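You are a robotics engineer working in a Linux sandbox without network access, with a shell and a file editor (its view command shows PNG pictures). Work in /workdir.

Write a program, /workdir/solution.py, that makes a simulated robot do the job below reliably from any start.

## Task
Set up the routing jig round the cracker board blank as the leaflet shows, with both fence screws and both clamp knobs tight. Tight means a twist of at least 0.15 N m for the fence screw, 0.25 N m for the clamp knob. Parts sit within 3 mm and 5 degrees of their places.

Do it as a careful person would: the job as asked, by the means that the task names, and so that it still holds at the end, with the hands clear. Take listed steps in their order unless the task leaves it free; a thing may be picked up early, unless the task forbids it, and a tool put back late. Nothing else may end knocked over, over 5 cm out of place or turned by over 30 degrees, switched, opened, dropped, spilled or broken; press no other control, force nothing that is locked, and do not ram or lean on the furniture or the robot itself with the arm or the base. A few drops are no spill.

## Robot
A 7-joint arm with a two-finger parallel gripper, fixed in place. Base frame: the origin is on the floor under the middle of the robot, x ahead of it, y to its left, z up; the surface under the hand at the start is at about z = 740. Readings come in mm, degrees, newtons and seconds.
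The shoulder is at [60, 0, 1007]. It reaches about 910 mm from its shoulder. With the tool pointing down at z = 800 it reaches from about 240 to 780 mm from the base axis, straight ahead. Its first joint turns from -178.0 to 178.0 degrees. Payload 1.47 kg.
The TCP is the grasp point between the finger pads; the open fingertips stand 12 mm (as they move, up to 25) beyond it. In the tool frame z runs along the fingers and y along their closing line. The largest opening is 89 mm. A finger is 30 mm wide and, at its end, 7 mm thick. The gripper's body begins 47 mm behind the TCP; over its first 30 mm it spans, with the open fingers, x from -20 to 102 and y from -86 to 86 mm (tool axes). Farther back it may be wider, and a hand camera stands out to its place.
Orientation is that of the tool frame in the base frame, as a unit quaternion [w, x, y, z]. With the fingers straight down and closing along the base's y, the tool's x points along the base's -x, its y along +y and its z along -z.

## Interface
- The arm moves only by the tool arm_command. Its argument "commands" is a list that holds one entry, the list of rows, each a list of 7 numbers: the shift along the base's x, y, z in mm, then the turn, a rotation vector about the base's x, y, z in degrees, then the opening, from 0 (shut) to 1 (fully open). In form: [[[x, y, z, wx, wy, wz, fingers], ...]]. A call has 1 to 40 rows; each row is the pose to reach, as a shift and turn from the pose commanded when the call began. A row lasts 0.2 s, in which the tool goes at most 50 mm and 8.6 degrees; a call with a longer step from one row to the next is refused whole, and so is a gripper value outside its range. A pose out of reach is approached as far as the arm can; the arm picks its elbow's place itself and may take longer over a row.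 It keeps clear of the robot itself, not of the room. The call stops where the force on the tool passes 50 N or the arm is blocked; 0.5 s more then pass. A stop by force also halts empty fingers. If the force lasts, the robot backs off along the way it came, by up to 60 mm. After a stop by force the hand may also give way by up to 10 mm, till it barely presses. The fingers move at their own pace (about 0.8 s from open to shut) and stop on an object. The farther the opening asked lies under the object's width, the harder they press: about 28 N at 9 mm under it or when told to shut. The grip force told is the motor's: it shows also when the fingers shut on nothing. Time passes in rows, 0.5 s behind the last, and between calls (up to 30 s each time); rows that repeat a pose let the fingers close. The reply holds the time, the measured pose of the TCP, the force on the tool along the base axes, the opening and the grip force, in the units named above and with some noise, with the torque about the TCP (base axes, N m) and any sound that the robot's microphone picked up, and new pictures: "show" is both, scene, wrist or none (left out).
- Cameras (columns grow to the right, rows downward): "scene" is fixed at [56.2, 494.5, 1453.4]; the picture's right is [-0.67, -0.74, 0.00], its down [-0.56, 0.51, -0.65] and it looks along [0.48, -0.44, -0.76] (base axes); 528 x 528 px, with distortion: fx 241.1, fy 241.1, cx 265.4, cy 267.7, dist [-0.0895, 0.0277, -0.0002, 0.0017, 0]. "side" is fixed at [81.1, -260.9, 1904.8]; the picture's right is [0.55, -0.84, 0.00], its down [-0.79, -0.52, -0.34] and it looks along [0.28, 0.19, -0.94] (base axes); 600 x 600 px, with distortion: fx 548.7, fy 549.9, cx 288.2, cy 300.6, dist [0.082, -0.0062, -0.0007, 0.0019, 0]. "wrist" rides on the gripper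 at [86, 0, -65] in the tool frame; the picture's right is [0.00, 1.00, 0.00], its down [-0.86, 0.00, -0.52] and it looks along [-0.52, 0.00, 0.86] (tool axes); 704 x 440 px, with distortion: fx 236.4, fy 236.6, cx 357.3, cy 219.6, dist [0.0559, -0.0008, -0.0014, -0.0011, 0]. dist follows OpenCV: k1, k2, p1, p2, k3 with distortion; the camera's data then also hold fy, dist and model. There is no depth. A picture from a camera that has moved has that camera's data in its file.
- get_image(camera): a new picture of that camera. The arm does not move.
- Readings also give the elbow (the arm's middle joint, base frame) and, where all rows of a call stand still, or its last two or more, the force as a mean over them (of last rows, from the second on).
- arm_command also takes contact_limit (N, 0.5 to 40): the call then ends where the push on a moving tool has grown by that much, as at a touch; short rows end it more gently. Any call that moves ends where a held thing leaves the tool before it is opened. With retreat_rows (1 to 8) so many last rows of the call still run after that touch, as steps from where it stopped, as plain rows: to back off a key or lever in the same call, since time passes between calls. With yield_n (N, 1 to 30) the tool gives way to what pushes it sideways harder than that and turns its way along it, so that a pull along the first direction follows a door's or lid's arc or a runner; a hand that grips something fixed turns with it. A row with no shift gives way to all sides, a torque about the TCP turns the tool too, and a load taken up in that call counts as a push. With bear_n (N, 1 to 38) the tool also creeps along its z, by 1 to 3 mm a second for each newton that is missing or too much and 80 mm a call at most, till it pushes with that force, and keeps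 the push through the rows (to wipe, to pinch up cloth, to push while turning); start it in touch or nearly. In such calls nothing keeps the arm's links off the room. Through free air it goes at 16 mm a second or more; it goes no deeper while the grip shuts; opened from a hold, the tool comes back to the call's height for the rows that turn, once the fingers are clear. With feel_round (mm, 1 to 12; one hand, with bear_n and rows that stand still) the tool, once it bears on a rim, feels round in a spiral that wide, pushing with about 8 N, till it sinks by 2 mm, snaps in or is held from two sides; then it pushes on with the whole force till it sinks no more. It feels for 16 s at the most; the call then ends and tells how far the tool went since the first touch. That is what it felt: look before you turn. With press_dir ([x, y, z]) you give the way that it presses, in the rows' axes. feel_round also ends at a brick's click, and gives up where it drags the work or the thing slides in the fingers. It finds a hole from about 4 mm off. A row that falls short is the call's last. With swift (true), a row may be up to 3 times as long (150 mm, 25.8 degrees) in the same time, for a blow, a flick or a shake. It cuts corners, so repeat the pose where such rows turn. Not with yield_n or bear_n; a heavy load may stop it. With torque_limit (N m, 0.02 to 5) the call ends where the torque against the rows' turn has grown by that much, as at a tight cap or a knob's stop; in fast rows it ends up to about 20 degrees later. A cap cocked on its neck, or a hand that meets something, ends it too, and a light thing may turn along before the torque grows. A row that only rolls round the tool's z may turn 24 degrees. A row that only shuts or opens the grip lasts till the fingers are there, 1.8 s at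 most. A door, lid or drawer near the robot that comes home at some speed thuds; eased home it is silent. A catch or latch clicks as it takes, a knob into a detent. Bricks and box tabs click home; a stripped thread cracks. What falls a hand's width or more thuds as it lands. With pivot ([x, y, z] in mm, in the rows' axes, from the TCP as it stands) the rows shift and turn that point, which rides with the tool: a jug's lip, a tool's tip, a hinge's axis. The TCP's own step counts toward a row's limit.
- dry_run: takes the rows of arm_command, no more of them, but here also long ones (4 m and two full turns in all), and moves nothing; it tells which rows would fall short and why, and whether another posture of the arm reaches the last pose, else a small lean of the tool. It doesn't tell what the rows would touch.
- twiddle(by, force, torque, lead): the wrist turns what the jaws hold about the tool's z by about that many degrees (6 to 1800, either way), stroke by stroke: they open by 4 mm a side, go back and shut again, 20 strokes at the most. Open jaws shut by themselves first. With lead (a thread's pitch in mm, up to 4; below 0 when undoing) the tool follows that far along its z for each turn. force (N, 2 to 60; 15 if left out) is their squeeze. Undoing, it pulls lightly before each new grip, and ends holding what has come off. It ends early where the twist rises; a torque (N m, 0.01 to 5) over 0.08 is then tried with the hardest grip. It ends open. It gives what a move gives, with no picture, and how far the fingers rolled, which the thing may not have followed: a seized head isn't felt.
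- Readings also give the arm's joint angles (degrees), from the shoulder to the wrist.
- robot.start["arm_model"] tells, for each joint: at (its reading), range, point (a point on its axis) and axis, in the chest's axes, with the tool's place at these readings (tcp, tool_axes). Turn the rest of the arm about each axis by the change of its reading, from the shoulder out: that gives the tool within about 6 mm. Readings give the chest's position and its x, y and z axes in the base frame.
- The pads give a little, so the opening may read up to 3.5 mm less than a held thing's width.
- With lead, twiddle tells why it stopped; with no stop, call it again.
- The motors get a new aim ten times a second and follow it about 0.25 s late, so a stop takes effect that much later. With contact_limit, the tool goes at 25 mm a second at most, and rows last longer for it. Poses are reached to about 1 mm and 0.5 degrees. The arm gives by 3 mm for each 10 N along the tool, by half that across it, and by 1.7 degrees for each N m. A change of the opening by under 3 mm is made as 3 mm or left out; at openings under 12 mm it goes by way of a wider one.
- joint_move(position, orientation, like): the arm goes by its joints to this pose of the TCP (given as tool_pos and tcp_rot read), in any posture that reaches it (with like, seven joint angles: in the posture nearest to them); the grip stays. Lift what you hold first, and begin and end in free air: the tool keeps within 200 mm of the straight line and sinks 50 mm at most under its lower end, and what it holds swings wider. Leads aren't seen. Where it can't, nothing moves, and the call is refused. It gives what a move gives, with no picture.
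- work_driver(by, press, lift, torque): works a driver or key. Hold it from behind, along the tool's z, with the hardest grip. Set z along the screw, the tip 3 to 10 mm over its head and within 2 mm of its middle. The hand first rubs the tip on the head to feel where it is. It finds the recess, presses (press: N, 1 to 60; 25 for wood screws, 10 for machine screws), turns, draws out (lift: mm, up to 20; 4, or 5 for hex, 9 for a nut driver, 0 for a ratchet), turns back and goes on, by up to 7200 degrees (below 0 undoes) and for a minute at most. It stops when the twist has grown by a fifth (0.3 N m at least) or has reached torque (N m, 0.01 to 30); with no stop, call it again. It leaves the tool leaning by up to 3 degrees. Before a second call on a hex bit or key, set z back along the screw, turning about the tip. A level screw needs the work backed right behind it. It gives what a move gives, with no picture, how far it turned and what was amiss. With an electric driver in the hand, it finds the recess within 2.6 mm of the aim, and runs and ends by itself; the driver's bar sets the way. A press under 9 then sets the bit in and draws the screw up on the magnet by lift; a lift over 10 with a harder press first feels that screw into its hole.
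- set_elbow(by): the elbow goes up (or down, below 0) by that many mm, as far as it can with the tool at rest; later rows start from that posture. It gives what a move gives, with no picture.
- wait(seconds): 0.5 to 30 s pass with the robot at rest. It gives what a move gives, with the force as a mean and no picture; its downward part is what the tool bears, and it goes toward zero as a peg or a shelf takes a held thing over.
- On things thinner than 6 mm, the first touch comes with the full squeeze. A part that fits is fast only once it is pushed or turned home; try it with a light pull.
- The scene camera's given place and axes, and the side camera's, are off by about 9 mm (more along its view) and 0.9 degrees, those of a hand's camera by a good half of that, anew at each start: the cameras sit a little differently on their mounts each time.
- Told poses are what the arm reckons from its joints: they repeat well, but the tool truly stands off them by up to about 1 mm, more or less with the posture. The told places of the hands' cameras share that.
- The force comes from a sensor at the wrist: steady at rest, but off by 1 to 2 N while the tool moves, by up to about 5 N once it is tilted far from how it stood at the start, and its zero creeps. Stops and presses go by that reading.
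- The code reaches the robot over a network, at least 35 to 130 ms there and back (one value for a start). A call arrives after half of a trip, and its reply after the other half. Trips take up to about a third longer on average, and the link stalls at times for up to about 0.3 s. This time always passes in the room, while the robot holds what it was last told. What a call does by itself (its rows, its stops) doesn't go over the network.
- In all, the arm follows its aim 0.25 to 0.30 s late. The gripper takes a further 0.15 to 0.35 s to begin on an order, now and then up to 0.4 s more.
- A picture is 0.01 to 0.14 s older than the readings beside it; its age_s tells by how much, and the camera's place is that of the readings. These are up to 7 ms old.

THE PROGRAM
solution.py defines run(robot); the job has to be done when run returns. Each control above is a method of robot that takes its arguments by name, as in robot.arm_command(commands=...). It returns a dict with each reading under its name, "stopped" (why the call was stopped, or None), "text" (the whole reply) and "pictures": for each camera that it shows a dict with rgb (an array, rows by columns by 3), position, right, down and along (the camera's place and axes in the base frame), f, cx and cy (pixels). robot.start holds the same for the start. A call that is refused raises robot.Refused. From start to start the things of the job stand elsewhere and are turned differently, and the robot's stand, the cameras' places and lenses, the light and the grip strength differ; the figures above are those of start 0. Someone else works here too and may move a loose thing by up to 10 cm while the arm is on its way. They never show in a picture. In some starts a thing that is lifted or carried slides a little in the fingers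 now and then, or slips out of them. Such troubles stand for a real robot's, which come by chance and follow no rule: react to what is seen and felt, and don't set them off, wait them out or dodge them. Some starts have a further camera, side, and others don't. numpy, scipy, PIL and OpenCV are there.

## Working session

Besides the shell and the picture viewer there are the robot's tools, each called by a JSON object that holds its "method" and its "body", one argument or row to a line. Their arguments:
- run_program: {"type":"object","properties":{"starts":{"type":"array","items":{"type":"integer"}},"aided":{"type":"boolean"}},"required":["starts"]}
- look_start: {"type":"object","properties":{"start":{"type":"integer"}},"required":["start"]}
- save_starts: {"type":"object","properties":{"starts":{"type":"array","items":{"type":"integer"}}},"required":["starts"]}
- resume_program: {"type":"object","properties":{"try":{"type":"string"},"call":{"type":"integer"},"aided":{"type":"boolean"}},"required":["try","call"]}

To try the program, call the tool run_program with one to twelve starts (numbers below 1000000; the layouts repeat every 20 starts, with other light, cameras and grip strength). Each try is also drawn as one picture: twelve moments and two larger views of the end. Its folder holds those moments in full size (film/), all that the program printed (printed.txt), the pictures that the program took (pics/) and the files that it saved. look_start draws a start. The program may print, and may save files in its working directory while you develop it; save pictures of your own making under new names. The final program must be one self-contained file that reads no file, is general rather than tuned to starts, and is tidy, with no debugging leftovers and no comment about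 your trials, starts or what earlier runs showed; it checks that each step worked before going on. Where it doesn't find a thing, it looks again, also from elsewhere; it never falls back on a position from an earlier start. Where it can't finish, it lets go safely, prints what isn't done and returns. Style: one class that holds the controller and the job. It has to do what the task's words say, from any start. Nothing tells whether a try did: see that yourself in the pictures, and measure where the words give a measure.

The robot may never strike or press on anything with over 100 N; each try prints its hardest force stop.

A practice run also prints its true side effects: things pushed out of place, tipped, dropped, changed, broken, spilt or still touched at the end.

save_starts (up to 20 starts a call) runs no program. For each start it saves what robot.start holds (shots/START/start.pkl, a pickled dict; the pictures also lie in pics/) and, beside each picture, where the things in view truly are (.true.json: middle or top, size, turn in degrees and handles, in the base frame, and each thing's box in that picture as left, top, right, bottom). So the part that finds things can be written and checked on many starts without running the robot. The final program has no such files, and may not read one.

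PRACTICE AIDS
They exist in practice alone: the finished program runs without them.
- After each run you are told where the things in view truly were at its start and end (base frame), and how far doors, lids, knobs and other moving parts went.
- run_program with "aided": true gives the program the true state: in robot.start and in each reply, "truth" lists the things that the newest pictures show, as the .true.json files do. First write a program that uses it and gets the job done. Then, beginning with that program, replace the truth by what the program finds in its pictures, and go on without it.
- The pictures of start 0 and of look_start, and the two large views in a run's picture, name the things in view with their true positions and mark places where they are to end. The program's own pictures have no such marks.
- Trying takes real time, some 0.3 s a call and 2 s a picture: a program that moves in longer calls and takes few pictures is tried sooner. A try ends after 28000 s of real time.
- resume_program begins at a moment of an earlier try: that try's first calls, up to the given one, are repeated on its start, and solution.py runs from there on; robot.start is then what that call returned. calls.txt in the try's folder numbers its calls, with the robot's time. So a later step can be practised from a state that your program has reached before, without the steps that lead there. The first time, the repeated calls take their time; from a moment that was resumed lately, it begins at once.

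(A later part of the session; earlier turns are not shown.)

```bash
        logs = np.log(cv2.GaussianBlur(view.rgb, (0, 0), 0.7) + 6)
        red, blue = (logs[..., i] - logs[..., 1] - cast for i, cast in zip((0, 2), self.cast))

        def near(r, b, zero, one):
            return ramp(np.hypot(red - r, blue - b), zero, one)

        def spread(image):
            small = cv2.resize(image, None, fx=0.25, fy=0.25, interpolation=cv2.INTER_AREA)
            return cv2.resize(cv2.GaussianBlur(small, (0, 0), 7), image.shape[::-1])

        green, wood, grey = near(-0.18, 0.14, 0.08, 0.04), near(0.05, -0.07, 0.15, 0.09), near(-0.12, 0.22, 0.24, 0.14)
        ground = np.maximum(green, wood) + 1e-3
        light = logs[..., 1] - spread(logs[..., 1] * ground) / spread(ground)
        gleam = ramp(light, 0.1, 0.25) * ramp(blue + 2 * red, -0.15, -0.25) * ramp(blue, 0.12, 0.05)
        tints = {
            "green": green,
            "paper": grey,
            "dark": grey * ramp(light, -0.3, -0.55),
            "white": grey * ramp(light, -0.4, -0.2) * ramp(red, -0.24, -0.19)
            * np.maximum(ramp(red + blue, -0.01, 0.05), ramp(light, 0.12, 0.25)),
            "blue": ramp(blue - red, 0.45, 0.62),
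            "red": ramp(red + 0.6 * blue, 0.42, 0.52),
            "brass": np.maximum(ramp(blue + 1.2 * red, -0.15, -0.3), gleam) * ramp(red, 0.45, 0.35),
            "beech": near(0.23, -0.1, 0.13, 0.07),
            "ply": wood * ramp(light, -0.3, -0.1),
            "brown": near(0.17, -0.2, 0.25, 0.15) * ramp(light, -0.05, -0.25),
            "orange": ramp(red, 0.16, 0.26) * ramp(light, -0.9, -0.6),
        }
        view.tints = {name: tint.astype(np.float32) for name, tint in tints.items()}
        view.smooth = cv2.GaussianBlur(view.rgb, (0, 0), 0.6)
        mask = np.zeros(view.rgb.shape[:2], np.uint8)
        mask[1:-25, 1:-1] = 1
        for box in self.finger_boxes(view.width):
            corners = self.project(view, view.p + np.array(list(itertools.product(*box))) @ view.R.T)
            cv2.fillConvexPoly(mask, cv2.convexHull(corners.round().astype(np.int32)), 0)
        view.open = cv2.erode(mask, np.ones((5, 5))).astype(np.float32)

    def view_pose(self, target, yaw, tilt, distance, raised=0.0):
        """The tool's pose that shows a target at a distance, raised above the picture's middle."""
        R = self.attitude(yaw, tilt)
        sight = R @ turn("y", raised - 31) @ UP
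        return Record(p=target - distance * sight - R @ (86, 0, -65), R=R, sight=sight, distance=distance)

    def look_at(self, target, count, distances=(170, 205, 250, 310), ignore=None):
        """Pictures of a place from directions that tell its position well."""
        self.grip(0)
        options, out = [], bearing(target - self.shoulder)
        screens = [thing for thing in self.things if thing is not ignore]
        for yaw, tilt, raised in itertools.product(range(-120, 121, 30), (0, -20, -40), (4, 22)):
            for distance in distances:
                pose = self.view_pose(target, out + yaw, tilt, distance, raised)
                if pose.p[2] > self.jig.p[2] + 85 and self.room(pose.p, pose.R, 0, self.things) > 14:
                    pose.joints = self.inverse(pose.p, pose.R)
                    ray = target - np.arange(25, 140, 5)[:, None] * pose.sight
                    hidden = any(self.distance(thing, ray).min() < 6 for thing in screens)
                    pose.weight = (0.1 if hidden else 1.0) * (1 + tilt / 150 - raised / 100) * (200 / distance) ** 2
                    options += [] if pose.joints is None else [pose]
                    break

        def doubt(poses):
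            known = sum(pose.weight * (np.eye(3) - np.outer(pose.sight, pose.sight)) for pose in poses)
            return np.trace(np.linalg.inv(known + 0.02 * np.eye(3)))

        def way(pose):
            return abs(pose.joints - self.joints).max()

        views, taken = [], []
        while options and len(views) < count:
            chosen = []
            while len(chosen) < min(count - len(views), len(options)):
                chosen.append(min((pose for pose in options if not any(pose is c for c in chosen)),
                                  key=lambda pose: doubt(taken + chosen + [pose]) * (1 + way(pose) / 2000)))
            pose = min(chosen, key=way)
            options = [other for other in options if other is not pose]
            if self.fly(pose.p, pose.R):
                taken.append(pose)
                views.append(self.snap())
        return views

    # ------------------------------------------------------------------ the base

    def dark_spots(self, view, grid):
        """How much each cell of a 2 mm grid looks like a hole."""
        pixels = self.project(view, grid)
        grey = cv2.GaussianBlur(np.log(sample(view.rgb.mean(2), pixels) + 8), (0, 0), 0.8)
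        spots = cv2.morphologyEx(grey, cv2.MORPH_BLACKHAT, cv2.getStructuringElement(cv2.MORPH_ELLIPSE, (11, 11)))
        return cv2.GaussianBlur(spots * self.in_picture(view, pixels), (0, 0), 1.2)

    def match_base(self, view, height):
        """How many of the base's holes a view shows in their pattern, and the base's pose."""
        grid = self.plane(np.r_[view.eye[:2], height], np.eye(3), 520, 520, 2)
        dark = self.dark_spots(view, grid)
        peaks = (dark == ndimage.maximum_filter(dark, 9)) & (dark > 0.25)
        spots = grid[peaks][np.argsort(-dark[peaks])[:150]] @ (1, 1j, 0)
        holes, best = BASE_HOLES @ (1, 1j, 0), (0.0, None)
        for a, b in ((3, 4), (0, 1), (2, 4)):
            turns = (spots[None] - spots[:, None]) / (holes[b] - holes[a])
            for i, j in np.argwhere(abs(abs(turns) - 1) < 0.07):
                middle = spots[i] - turns[i, j] * holes[a]
                misses = abs((middle + turns[i, j] * holes)[:, None] - spots).min(1)
                count = np.exp(-(misses / 5) ** 2).sum()
                if count > best[0]:
                    R = turn("z", np.angle(turns[i, j], deg=True))
                    best = count, self.thing("base", (middle.real, middle.imag, height), R)
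        return best

    def find_base(self):
        """Looks down on the table from high up till the base shows."""
        self.grip(0)
        height, out = self.shoulder[2] - 247, bearing(self.p - self.shoulder)
        best = 0.0, None
        for reach, side in itertools.product((340, 460), sorted((-15, 15, 45, -45), key=lambda a: abs(a - out))):
            p = self.shoulder + turn("z", side) @ (reach, 0, 75)
            if self.fly(p, self.attitude(side, -25)):
                best = max(best, self.match_base(self.snap(), height), key=lambda match: match[0])
            if best[0] > 6.2:
                break
        if best[0] < 5.2:
            raise RuntimeError("the jig's base was not found")
        self.place_base(best[1])

    def place_base(self, base):
        self.jig = base
        self.floors = [base, self.thing("table", base.p, base.R)]
        self.things = [self.thing(kind, base.p, base.R) for kind in ("fittings", "beside the table")]

    def hole_pixel(self, view, middle, radius, search):
        """Where a hole of the base, expected about there, lies in a view; None if it is unclear."""
        grid = self.plane(middle, np.eye(3), search + 10, search + 10, 0.5)
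        pixels = self.project(view, grid)
        if not self.in_picture(view, pixels).all():
            return None
        grey = view.rgb[..., 2].copy() if radius > 6 else view.rgb.mean(2)
        patch = np.log(sample(grey, pixels) + 8)
        blob = (cv2.GaussianBlur(patch, (0, 0), 6) - cv2.GaussianBlur(patch, (0, 0), 12))[20:-20, 20:-20]
        middle = grid[20:-20, 20:-20].reshape(-1, 3)[blob.argmin()].copy()
        angles = np.linspace(0, 2 * np.pi, 48, endpoint=False)
        spokes = np.c_[np.cos(angles), np.sin(angles), 0 * angles]
        for span in (3, 1.5, 1.5):
            radii = radius + np.arange(-span, span, 0.1)
            profiles = sample(grey, self.project(view, middle + spokes[:, None] * radii[:, None]), cv2.INTER_CUBIC)
            rim = radii[ndimage.gaussian_filter1d(profiles, 4, axis=1, order=1, mode="nearest").argmax(1)]
            fit = least_squares(lambda x: x[2] + spokes[:, :2] @ x[:2] - rim, [0, 0, radius],
                                loss="cauchy", f_scale=0.2)
            middle[:2] += fit.x[:2]
        sharp = np.percentile(abs(fit.fun), 80) < 0.4 and abs(fit.x[2] - radius) < 1
        return self.project(view, middle) if sharp else None

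    def pattern_shift(self, view):
        """By how much the base's holes appear displaced in a view."""
        dark = np.minimum(self.dark_spots(view, self.plane(self.jig.p, self.jig.R, 260, 110, 2)), 0.7)
        votes = sum(dark[round(35 + y / 2):, round(110 + x / 2):][:41, :41] for x, y, _ in BASE_HOLES)
        row, column = np.unravel_index(ndimage.gaussian_filter(votes, 1).argmax(), votes.shape)
        return self.jig.R @ (2 * column - 40, 2 * row - 40, 0)

    def calibrate(self):
        """Measures the base's pose and the camera's mount together, on the base's holes."""
        views, away = [], bearing(self.jig.R[:, 1])
        for x, yaw, tilt in ((-90, -110, 0), (110, -80, 18), (-100, -50, -30), (0, -25, 15), (0, 0, -15),
                             (100, 50, -30), (0, 70, -40), (-110, 80, 18), (90, 110, 0)):
            pose = self.view_pose(self.on_jig(x, -15), away + yaw, tilt, 250, 5)
            if self.fly(pose.p, pose.R):
                views.append(self.snap())

        def holes(x):
            return x[6:9] + BASE_HOLES @ turn("z", x[9]).T

        def misses(x):
            self.mount = x[:6]
            for view in views:
                self.aim(view)
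            places = holes(x)
            return np.ravel([self.project(view, places[i]) - pixel for view, i, pixel in seen])

        x = np.r_[self.mount, self.jig.p, bearing(self.jig.R[:, 0])]
        for search in (5, 2):
            seen = [(view, i, self.hole_pixel(view, hole, BASE_HOLE_RADII[i], search)) for view in views
                    for i, hole in enumerate(holes(x) + (self.pattern_shift(view) if search > 2 else 0))]
            seen = [entry for entry in seen if entry[2] is not None]
            if len(seen) < 12:
                raise RuntimeError("the base's holes were not seen well enough")
            x = least_squares(misses, x, loss="soft_l1", f_scale=0.3).x
            error = np.median(abs(misses(x)))
        if error > 0.6:
            raise RuntimeError("the hand camera could not be calibrated")
        self.place_base(self.thing("base", x[6:9], turn("z", x[9])))
        colours = []
        for view in views:
            pixels = self.project(view, self.plane(self.jig.p, self.jig.R, 130, 40, 10))
            colours.append(sample(view.rgb, pixels)[self.in_picture(view, pixels) & (pixels[..., 1] < 250)])
        colours = np.vstack(colours)
        logs = np.log(colours[colours[:, 0] <= max(235, np.percentile(colours[:, 0], 10))] + 6)
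        self.cast = np.median(logs[:, ::2] - logs[:, 1:2], 0)
        for view in views:
            self.prepare(view)
        return views

    # ------------------------------------------------------------------ finding parts

    def tint_map(self, views, tint, grid):
        """How much of a colour the views agree on at each point of a grid."""
        total = weight = 0
        for view in views:
            pixels = self.project(view, grid)
            share = sample(view.open, pixels) * ramp(np.linalg.norm(grid - view.eye, axis=-1), 650, 350)
            total, weight = total + share * sample(view.tints[tint], pixels), weight + share
        return (total / np.maximum(weight, 1)).astype(np.float32)

    def stencils(self, kind, tilt, cell):
        """For each yaw of a resting part: its turn, and a filter that answers to its footprint."""
        if ("stencils", kind, tilt) not in self.cache:
            look, found = LOOKS[kind], []
            period = 360 if tilt % 180 else look.period or look.step
            for yaw in np.arange(0, period, look.step):
                R = turn("z", yaw) @ turn("y", tilt)
                cells = (self.solid(kind) @ R[:2].T / cell).round().astype(int)
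                half = abs(cells).max(0) + 4
                mask = np.zeros(2 * half[::-1] + 1, np.float32)
                mask[cells[:, 1] + half[1], cells[:, 0] + half[0]] = 1
                ring = cv2.dilate(mask, cv2.getStructuringElement(cv2.MORPH_ELLIPSE, (7, 7))) - mask
                found.append((R, mask / mask.sum() - 0.8 * ring / ring.sum()))
            self.cache["stencils", kind, tilt] = found
        return self.cache["stencils", kind, tilt]

    def propose(self, kind, views, middle, span, levels):
        """Rough poses of a kind of part that rests on one of the levels, within a span of a place."""
        length = SHAPES[kind][0][2][2]
        cell, rim = (3.0 if length > 30 else 1.5), max(length, 25) + 12
        grid = self.plane(middle * (1, 1, 0), self.jig.R, span[0] + rim, span[1] + rim, cell)
        maps, guesses = {}, []
        for tilt in LOOKS[kind].rests:
            stencils = self.stencils(kind, tilt, cell)
            lift = self.underside(kind, stencils[0][0])
            bulk = stencils[0][0][2, 2] * np.mean(SHAPES[kind][0][:2])
            best, choice = np.zeros(grid.shape[:2]), np.zeros(grid.shape[:2] + (2,))
            for level in levels:
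                height = 3 * round((self.jig.p[2] + level + lift + bulk) / 3)
                if height not in maps:
                    maps[height] = self.tint_map(views, LOOKS[kind].tint, grid + height * UP)
                for index, (_, stencil) in enumerate(stencils if maps[height].max() > 0.3 else []):
                    answer = cv2.filter2D(maps[height], -1, stencil, borderType=cv2.BORDER_CONSTANT)
                    choice[answer > best] = index, self.jig.p[2] + level + lift
                    best = np.maximum(best, answer)
            within = (abs((grid - middle) @ self.jig.R)[..., :2] <= span).all(-1)
            peaks = np.argwhere((best == ndimage.maximum_filter(best, 7)) & (best > 0.22) & within)
            for row, column in peaks[np.argsort(-best[tuple(peaks.T)])][:2 * LOOKS[kind].count + 2]:
                index, height = choice[row, column]
                guesses.append(self.thing(kind, grid[row, column] + height * UP, self.jig.R @ stencils[int(index)][0]))
        if LOOKS[kind].period == 360:
            guesses += [self.thing(kind, guess.p, turn("z", 180) @ guess.R) for guess in guesses]
        return guesses

    def visible_edges(self, part, view, screens):
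        """The edge points of a part that a view shows, and which of them are its silhouette."""
        edges = self.edges(part.kind)
        points = part.p + edges[:, :3] @ part.R.T
        sight = view.eye - points
        sight /= np.linalg.norm(sight, axis=1, keepdims=True)
        first, second = (((edges[:, i:i + 3] @ part.R.T) * sight).sum(1) > 0 for i in (6, 9))
        silhouette = first != second
        keep = np.nonzero(silhouette | (first & (edges[:, 12] > 0)))[0]
        keep = keep[sample(view.open, self.project(view, points[keep])[None])[0] > 0.99]
        rays = points[keep, None] + sight[keep, None] * np.geomspace(1, 110, 18)[:, None]
        clear = np.ones(len(keep), bool)
        for thing in [part] + screens if len(keep) else []:
            clear &= self.distance(thing, rays).min(1) > -0.25
        return edges[keep[clear]], silhouette[keep[clear]]

    def probe_edges(self, part, view, edges, silhouette, reach):
        """Seeks each edge point's edge in the picture, across it and within about reach."""
        points = part.p + edges[:, :3] @ part.R.T
        pixel = np.linalg.norm(view.eye - points, axis=1) / view.f[0]
        across = np.cross(view.eye - points, edges[:, 3:6] @ part.R.T)
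        outward = (across * ((edges[:, 6:9] + edges[:, 9:12]) @ part.R.T)).sum(1)
        across *= (np.where(outward < 0, -1, 1) / (np.linalg.norm(across, axis=1) + 1e-9))[:, None]
        half = int(2 * reach / pixel.mean()) + 7
        steps = np.arange(-half, half + 1) / 2
        start = self.project(view, points)
        lines = start[:, None] + (self.project(view, points + across * pixel[:, None]) - start)[:, None] * steps[:, None]
        colour, tint = sample(view.smooth, lines, cv2.INTER_CUBIC), sample(view.tints[LOOKS[part.kind].tint], lines)
        strength = np.linalg.norm(colour[:, 4:-2] - colour[:, 2:-4], axis=2) / (colour[:, 3:-3].mean(2) + 60)
        outer = silhouette & (edges[:, 13] == 0)
        merit = np.sqrt(strength) * np.where(outer[:, None], np.clip(0.4 + tint[:, :-6] - tint[:, 6:], 0.05, 1), 0.5)
        merit *= np.exp(-0.5 * (steps[3:-3] * pixel[:, None] / reach) ** 2)
        peak = (strength[:, 1:-1] >= strength[:, :-2]) & (strength[:, 1:-1] > strength[:, 2:])
        row, best = np.arange(len(points)), (merit[:, 1:-1] * peak).argmax(1)
        a, b, c = (strength[row, best + i] for i in range(3))
        offset = steps[best + 4] + 0.25 * np.clip((a - c) / np.minimum(a - 2 * b + c, -1e-6), -1, 1)
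        trust = ramp(b, 0.015, 0.06) * peak[row, best]
        return points, across, offset * pixel, trust, pixel, tint[:, half - 5], silhouette

    def refine(self, guess, views, reaches=(5, 4, 3, 2, 1.5, 1.2), slack=(8, 8, 8, 12, 12, 12), frame=None):
        """Fits a part's edges to the views; slack is how far it may shift and turn in a frame."""
        part = self.thing(guess.kind, guess.p, guess.R)
        extent = SHAPES[part.kind][0][2][2] + 70
        screens = [thing for thing in self.things + self.floors
                   if thing is not guess and self.distance(thing, part.p) < extent]
        axes = np.kron(np.eye(2), np.eye(3) if frame is None else frame)
        stiffness = axes @ np.diag(1 / np.r_[slack[:3], np.radians(slack[3:])] ** 2) @ axes.T
        for index, reach in enumerate(reaches):
            if index % 2 == 0:
                seen = [(view, *self.visible_edges(part, view, screens)) for view in views]
                seen = [entry for entry in seen if entry[2].sum() > 8]
            if not seen:
                return part
            found = zip(*(self.probe_edges(part, *entry, reach) for entry in seen))
            points, across, offset, trust, pixel, tint, silhouette = map(np.concatenate, found)
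            lever = np.c_[across, np.cross(points - part.p, across)]
            drift = np.r_[part.p - guess.p, np.radians(rotvec(part.R @ guess.R.T))]
            step = np.zeros(6)
            for _ in range(4):
                weight = trust / pixel ** 2 / (1 + ((offset - lever @ step) / (0.35 * reach)) ** 2)
                step = np.linalg.solve(lever.T @ (lever * weight[:, None]) + stiffness,
                                       lever.T @ (weight * offset) - stiffness @ drift)
            part.p, part.R = part.p + step[:3], Rotation.from_rotvec(step[3:]).as_matrix() @ part.R
        agreement = trust * np.exp(-((offset - lever @ step) / (0.4 + 0.6 * pixel)) ** 2)
        shown = ramp(silhouette.sum() * 1.0 / len(views), 5, 25)
        part.score = agreement[silhouette].mean() * np.sqrt(tint[silhouette].mean()) * shown
        return part

    def overlaps(self, part, other):
        points = part.p + self.solid(part.kind)[::11] @ part.R.T
        return (self.distance(other, points) < -1).mean() > 0.12

    def scan(self, views, middle, span, kinds):
        """Brings what is known of the loose things within a span of a place up to date."""
        levels = [-20, -11, 0] + [20] * any(thing.seated for thing in self.things)
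        levels += [32] * any(thing.seated and thing.kind == "template" for thing in self.things)
        for kind in kinds:
            old = [thing for thing in self.loose(kind) if (abs((thing.p - middle) @ self.jig.R)[:2] <= span).all()]
            self.forget(*old)
            guesses = old + self.propose(kind, views, middle, span, {"key": [66], "socket": [-11]}.get(kind, levels))
            fits = sorted((self.refine(guess, views) for guess in guesses), key=lambda fit: -fit.score)
            for thing in old:
                thing.score = min(thing.score, SURE) - 0.01
            for fit in [fit for fit in fits if fit.score >= SURE] + old:
                rivals = [thing for thing in self.things + self.floors if self.overlaps(fit, thing)]
                if all(rival.kind in LOOKS and not rival.seated and rival.score < fit.score for rival in rivals):
                    self.forget(*rivals)
                    self.things.append(fit)
            count = LOOKS[kind].count - sum(thing.seated for thing in self.things if thing.kind == kind)
            self.forget(*sorted(self.loose(kind), key=lambda thing: -thing.score)[count:])
        self.forget(*self.loose("key holder"))
        self.things += [self.thing("key holder", key.p, np.eye(3)) for key in self.loose("key")]

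    def loose(self, kind):
        return [thing for thing in self.things if thing.kind == kind and not thing.seated]

    def forget(self, *gone):
        self.things = [thing for thing in self.things if not any(thing is other for other in gone)]

    def table_views(self, places, distances):
        views = []
        for x, y in places:
            target = self.on_jig(x, y, -10)
            out = bearing(target - self.shoulder)
            for distance, tilt, yaw in itertools.product(distances, (-20, -35, -50, 0), (0, 60, -60)):
                pose = self.view_pose(target, out + yaw, tilt, distance)
                if self.room(pose.p, pose.R, 0, self.things) > 14 and self.fly(pose.p, pose.R):
                    views.append(self.snap())
                    break
        return views

    def survey(self, views):
        """Finds the leaflet, the parts boards and all that lies on the table."""
        feet = self.propose("leaflet foot", views, self.on_jig(0, 215), (150, 100), [-20])
        feet = [foot for foot in feet if abs(wrap(bearing(foot.R[:, 0]) - bearing(self.jig.R[:, 0]), 180)) < 25]
        foot = feet[0] if feet else self.thing("leaflet foot", self.on_jig(0, 145, -20), self.jig.R)
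        facing = foot.R * np.sign(foot.R[:, 1] @ self.jig.R[:, 1]) ** np.array([1, 1, 0])
        self.things.append(self.thing("leaflet", foot.p - 12 * facing[:, 1], facing @ turn("x", -27)))
        places = [(230, -150), (460, -130), (460, 30), (280, 30), (-250, -130), (-470, -100), (-420, 70)]
        views = views + self.table_views(places, (335,))
        for side in (-1, 1):
            grid = self.plane(self.on_jig(side * 410, 20, -11), self.jig.R, 190, 260, 2)
            green = cv2.morphologyEx(np.uint8(self.tint_map(views, "green", grid) > 0.6), cv2.MORPH_OPEN, np.ones((4, 4)))
            if green.sum() > 500:
                middle, size, yaw = cv2.minAreaRect(grid[green > 0][:, :2].astype(np.float32))
                self.floors.append(self.thing("board", (*middle, self.jig.p[2]), turn("z", yaw),
                                              [(-20, -11, slab(size[0] + 4, size[1] + 4))]))
        self.scan(views, self.on_jig(0, 10), (600, 250), SCANNED)

    def search_table(self, kind, closely):
        """Looks the whole table over again for a part that is missing."""
        self.grip(0)
        rows = ((-170, -40, 110), (-480, -320, -160, 0, 160, 320, 480)) if closely else ((-130, 60), (-440, -150, 150, 440))
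        places = [(x, y) for i, x in enumerate(rows[1]) for y in rows[0][::1 - 2 * (i % 2)]]
        views = self.table_views(places, (260, 330) if closely else (330, 380))
        self.scan(views, self.on_jig(0, 30), (600, 270), SCANNED if not closely else [kind])

    def inspect(self, part):
        """Measures a part closely where it is thought to be; None if it is not there."""
        length = SHAPES[part.kind][0][2][2]
        views = self.look_at(part.p, 3, (230, 270, 320) if length > 60 else (170, 205, 250, 310), part)
        if len(views) < 2:
            return None
        kinds = SCANNED if length < 60 else [part.kind]
        self.scan(views, part.p, (70, 70), kinds)
        found = [thing for thing in self.loose(part.kind) if thing.score >= SURE and thing is not part
                 and np.linalg.norm(thing.p - part.p) < 30]
        if not found:
            self.forget(part)
            self.scan(views, part.p, (150, 150), [part.kind])
        return min(found, key=lambda thing: np.linalg.norm(thing.p - part.p), default=None)
E
cat > dev/dbg.py <<'E'


import pickle, time
class Dbg(JigSetter):
    def __init__(s, robot):
        s.T = {}; s.log = []; s.t0 = time.time(); s.scans = []
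        super().__init__(robot)
    def note(s, r):
        seen = {}
        for t in r.get('truth', []):
            seen.setdefault(t['name'].split()[-1], []).append(t)
        for k, L in seen.items():
            s.T[k] = L + [o for o in s.T.get(k, []) if all(np.linalg.norm(np.subtract(o['centre'], t['centre'])) > 3 for t in L)][:4]
        return super().note(r)
    def snap(s):
        v = super().snap(); v.n = len(s.log)
        s.log.append({k: (x.astype(np.uint8) if k == 'rgb' else x) for k, x in vars(v).items() if k not in ('tints', 'smooth', 'open')})
        s.log[-1]['truth'] = s.reply.get('truth')
        return v
    def scan(s, views, middle, span, kinds):
        s.scans.append(([v.n for v in views], middle, span, list(kinds), pickle.dumps((s.things, s.floors))))
        return super().scan(views, middle, span, kinds)
    def err(s, t):
        L = s.T.get(t.kind)
        if not L: return ''
        b = min(L, key=lambda o: np.linalg.norm(t.p - o['centre']))
        return 'err %s tilt %.0f/%s' % ((t.p - b['centre']).round(1), slope(t.R[:, 2]), b['tilt'])
    def save(s):
        pickle.dump(dict(log=s.log, scans=s.scans, mount=s.mount, cast=s.cast, jig=s.jig, T=s.T, things=s.things, floors=s.floors), open('log.pkl', 'wb'))
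E
cat > dev/run_look.py <<'E'
def run(robot):
    np.set_printoptions(suppress=True, precision=1)
    s = Dbg(robot)
    try:
        s.find_base(); s.survey(s.calibrate())
        print('survey', round(time.time()-s.t0), ' '.join('%s:%d' % (k, len(s.loose(k))) for k in SCANNED))
        for t in [t for t in s.things if t.kind in HANDLING]:
            near = min(s.loose(t.kind), key=lambda o: np.linalg.norm(o.p - t.p), default=t)
            f = s.inspect(near)
            open('look.txt','a').write('%s %.2f %s -> %s\n' % (t.kind, t.score, s.err(t), f and '%.2f %s' % (f.score, s.err(f))))
        print(round(time.time()-s.t0))
    finally:
        s.save()
E
cat dev/jig.py dev/dbg.py dev/run_look.py > solution.py; python -c "import solution"
```

```text
(no output)
```

{"method": "run_program", "body": {
  "starts": [42],
  "aided": true
}}

```text
start 42: the program ran to its end; ended at 266 s after 129 calls; force stops 0; side effects: none; picture: runs/017_start42/film.png
truly, at the start (base frame, mm): routing jig base middle [463.0, 329.0, 783.0], turned -45.0 degrees; drilled fence middle [64.0, 501.0, 759.0], turned -42.0 degrees; stop peg middle [493.0, 75.0, 754.0], turned 28.0 degrees; stop peg middle [806.0, 105.0, 763.0], turned -135.0 degrees; stop peg middle [651.0, -86.0, 763.0], turned 23.0 degrees; cracker board blank middle [130.0, 574.0, 759.0], turned -42.0 degrees; trough template middle [215.0, 667.0, 767.0], turned -42.0 degrees; heel post middle [651.0, 67.0, 772.0], turned 172.0 degrees; hold-down bar middle [686.0, 99.0, 757.0], turned -45.0 degrees; heel post middle [602.0, 103.0, 772.0], turned -50.0 degrees; hold-down bar middle [739.0, 152.0, 757.0], turned -45.0 degrees; fence screw middle [679.0, -134.0, 754.0], turned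 -104.0 degrees; fence screw middle [745.0, -163.0, 751.0], turned -82.0 degrees; clamp knob middle [546.0, -45.0, 756.0], turned 145.0 degrees; clamp knob middle [774.0, -6.0, 762.0], turned -159.0 degrees; second routing jig parts board middle [725.0, 32.0, 764.0], turned -45.0 degrees
truly, at the end (base frame, mm): routing jig base middle [463.0, 329.0, 783.0], turned -45.0 degrees; drilled fence middle [64.0, 501.0, 759.0], turned -42.0 degrees; stop peg middle [493.0, 75.0, 754.0], turned 28.0 degrees; stop peg middle [806.0, 105.0, 763.0], turned -135.0 degrees; stop peg middle [651.0, -86.0, 763.0], turned 23.0 degrees; cracker board blank middle [130.0, 574.0, 759.0], turned -42.0 degrees; trough template middle [215.0, 667.0, 767.0], turned -42.0 degrees; heel post middle [651.0, 67.0, 772.0], turned 172.0 degrees; hold-down bar middle [686.0, 99.0, 757.0], turned -45.0 degrees; heel post middle [602.0, 103.0, 772.0], turned -50.0 degrees; hold-down bar middle [739.0, 152.0, 757.0], turned -45.0 degrees; fence screw middle [679.0, -134.0, 754.0], turned -104.0 degrees; fence screw middle [745.0, -163.0, 751.0], turned -82.0 degrees; clamp knob middle [546.0, -45.0, 756.0], turned 145.0 degrees; clamp knob middle [774.0, -6.0, 762.0], turned -159.0 degrees; second routing jig parts board middle [725.0, 32.0, 764.0], turned -45.0 degrees
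survey 90 fence:1 blank:1 template:1 key:1 bar:2 knob:1 post:2 peg:3 screw:2 socket:7
295
```

```bash
cd /workdir; cat runs/017_start42/look.txt
```

```text
fence 0.44 err [-0.6  1.5 -2.2] tilt 0/0 -> 0.70 err [-0.3  1.1 -1.6] tilt 0/0
blank 0.44 err [-0.3  0.8 -2.5] tilt 1/0 -> 0.73 err [-0.3  0.7 -1.7] tilt 0/0
template 0.44 err [-0.4  1.5 -1.8] tilt 0/0 -> 0.54 err [-0.5  1.1 -1.5] tilt 0/0
bar 0.44 err [ 0.1  1.1 -0.4] tilt 1/0 -> None
bar 0.43 err [ 1.1  0.3 -0.4] tilt 2/0 -> None
knob 0.44 err [ 1.3  1.4 -1.7] tilt 9/0 -> 0.68 err [ 0.5 -0.1 -2.7] tilt 0/0
post 0.44 err [ 1.1  0.9 -1.2] tilt 0/0 -> 0.59 err [ 0.4  0.7 -1.2] tilt 0/0
post 0.44 err [ 0.7  0.7 -0.6] tilt 0/0 -> 0.58 err [ 0.7  0.7 -1.3] tilt 1/0
peg 0.44 err [0.5 0.7 0.2] tilt 2/0 -> 0.58 err [ 0.5  0.9 -1.8] tilt 5/0
peg 0.44 err [ 0.1  0.5 -0.1] tilt 4/0 -> 0.66 err [-1.3 -1.2 -2.4] tilt 12/0
peg 0.44 err [ 1.2  0.4 -0. ] tilt 2/0 -> 0.56 err [0.5 0.4 1.6] tilt 2/0
screw 0.44 err [ 0.9  0.  -1.5] tilt 79/83 -> 0.76 err [ 0.3  0.4 -1.4] tilt 79/83
screw 0.53 err [-125.9   93.5    4.3] tilt 89/83 -> 0.76 err [ 0.2  0.2 -1.3] tilt 80/83
```

```bash
cd /workdir; ls; ls dev runs; wc -l dev/*.py
```

```text
all_truth.txt
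dev
pics
runs
shots
solution.py
start0
dev:
bamap.py
base.py
cal.pkl
cal1.py
cal2.py
cam.py
collect.py
collect2.py
dbg.py
ds.py
fit.pkl
jig.py
kin.py
m.py
p1.py
p2.py
p3.py
run_look.py
show.py
t1.py
t2.py
t3.py
t4.py
t5.py
t6.py

runs:
002_start11
003_start11
004_start11
005_start11
006_start11
007_start11
008_start11
009_start11
010_start11
011_start11
012_start11
013_start19
013_start2
014_start11
014_start15
014_start17
014_start19
014_start3
014_start4
014_start5
014_start6
014_start8
014_start9
015_start19
016_start23
016_start25
016_start27
016_start29
016_start31
016_start32
016_start35
016_start39
017_start42
   29 dev/bamap.py
   77 dev/base.py
   13 dev/cal1.py
   51 dev/cal2.py
   28 dev/cam.py
   82 dev/collect.py
  109 dev/collect2.py
   29 dev/dbg.py
   10 dev/ds.py
  871 dev/jig.py
   30 dev/kin.py
    5 dev/m.py
   83 dev/p1.py
   78 dev/p2.py
  109 dev/p3.py
   13 dev/run_look.py
    7 dev/show.py
   14 dev/t1.py
   12 dev/t2.py
   18 dev/t3.py
    8 dev/t4.py
   35 dev/t5.py
    9 dev/t6.py
 1720 total
```

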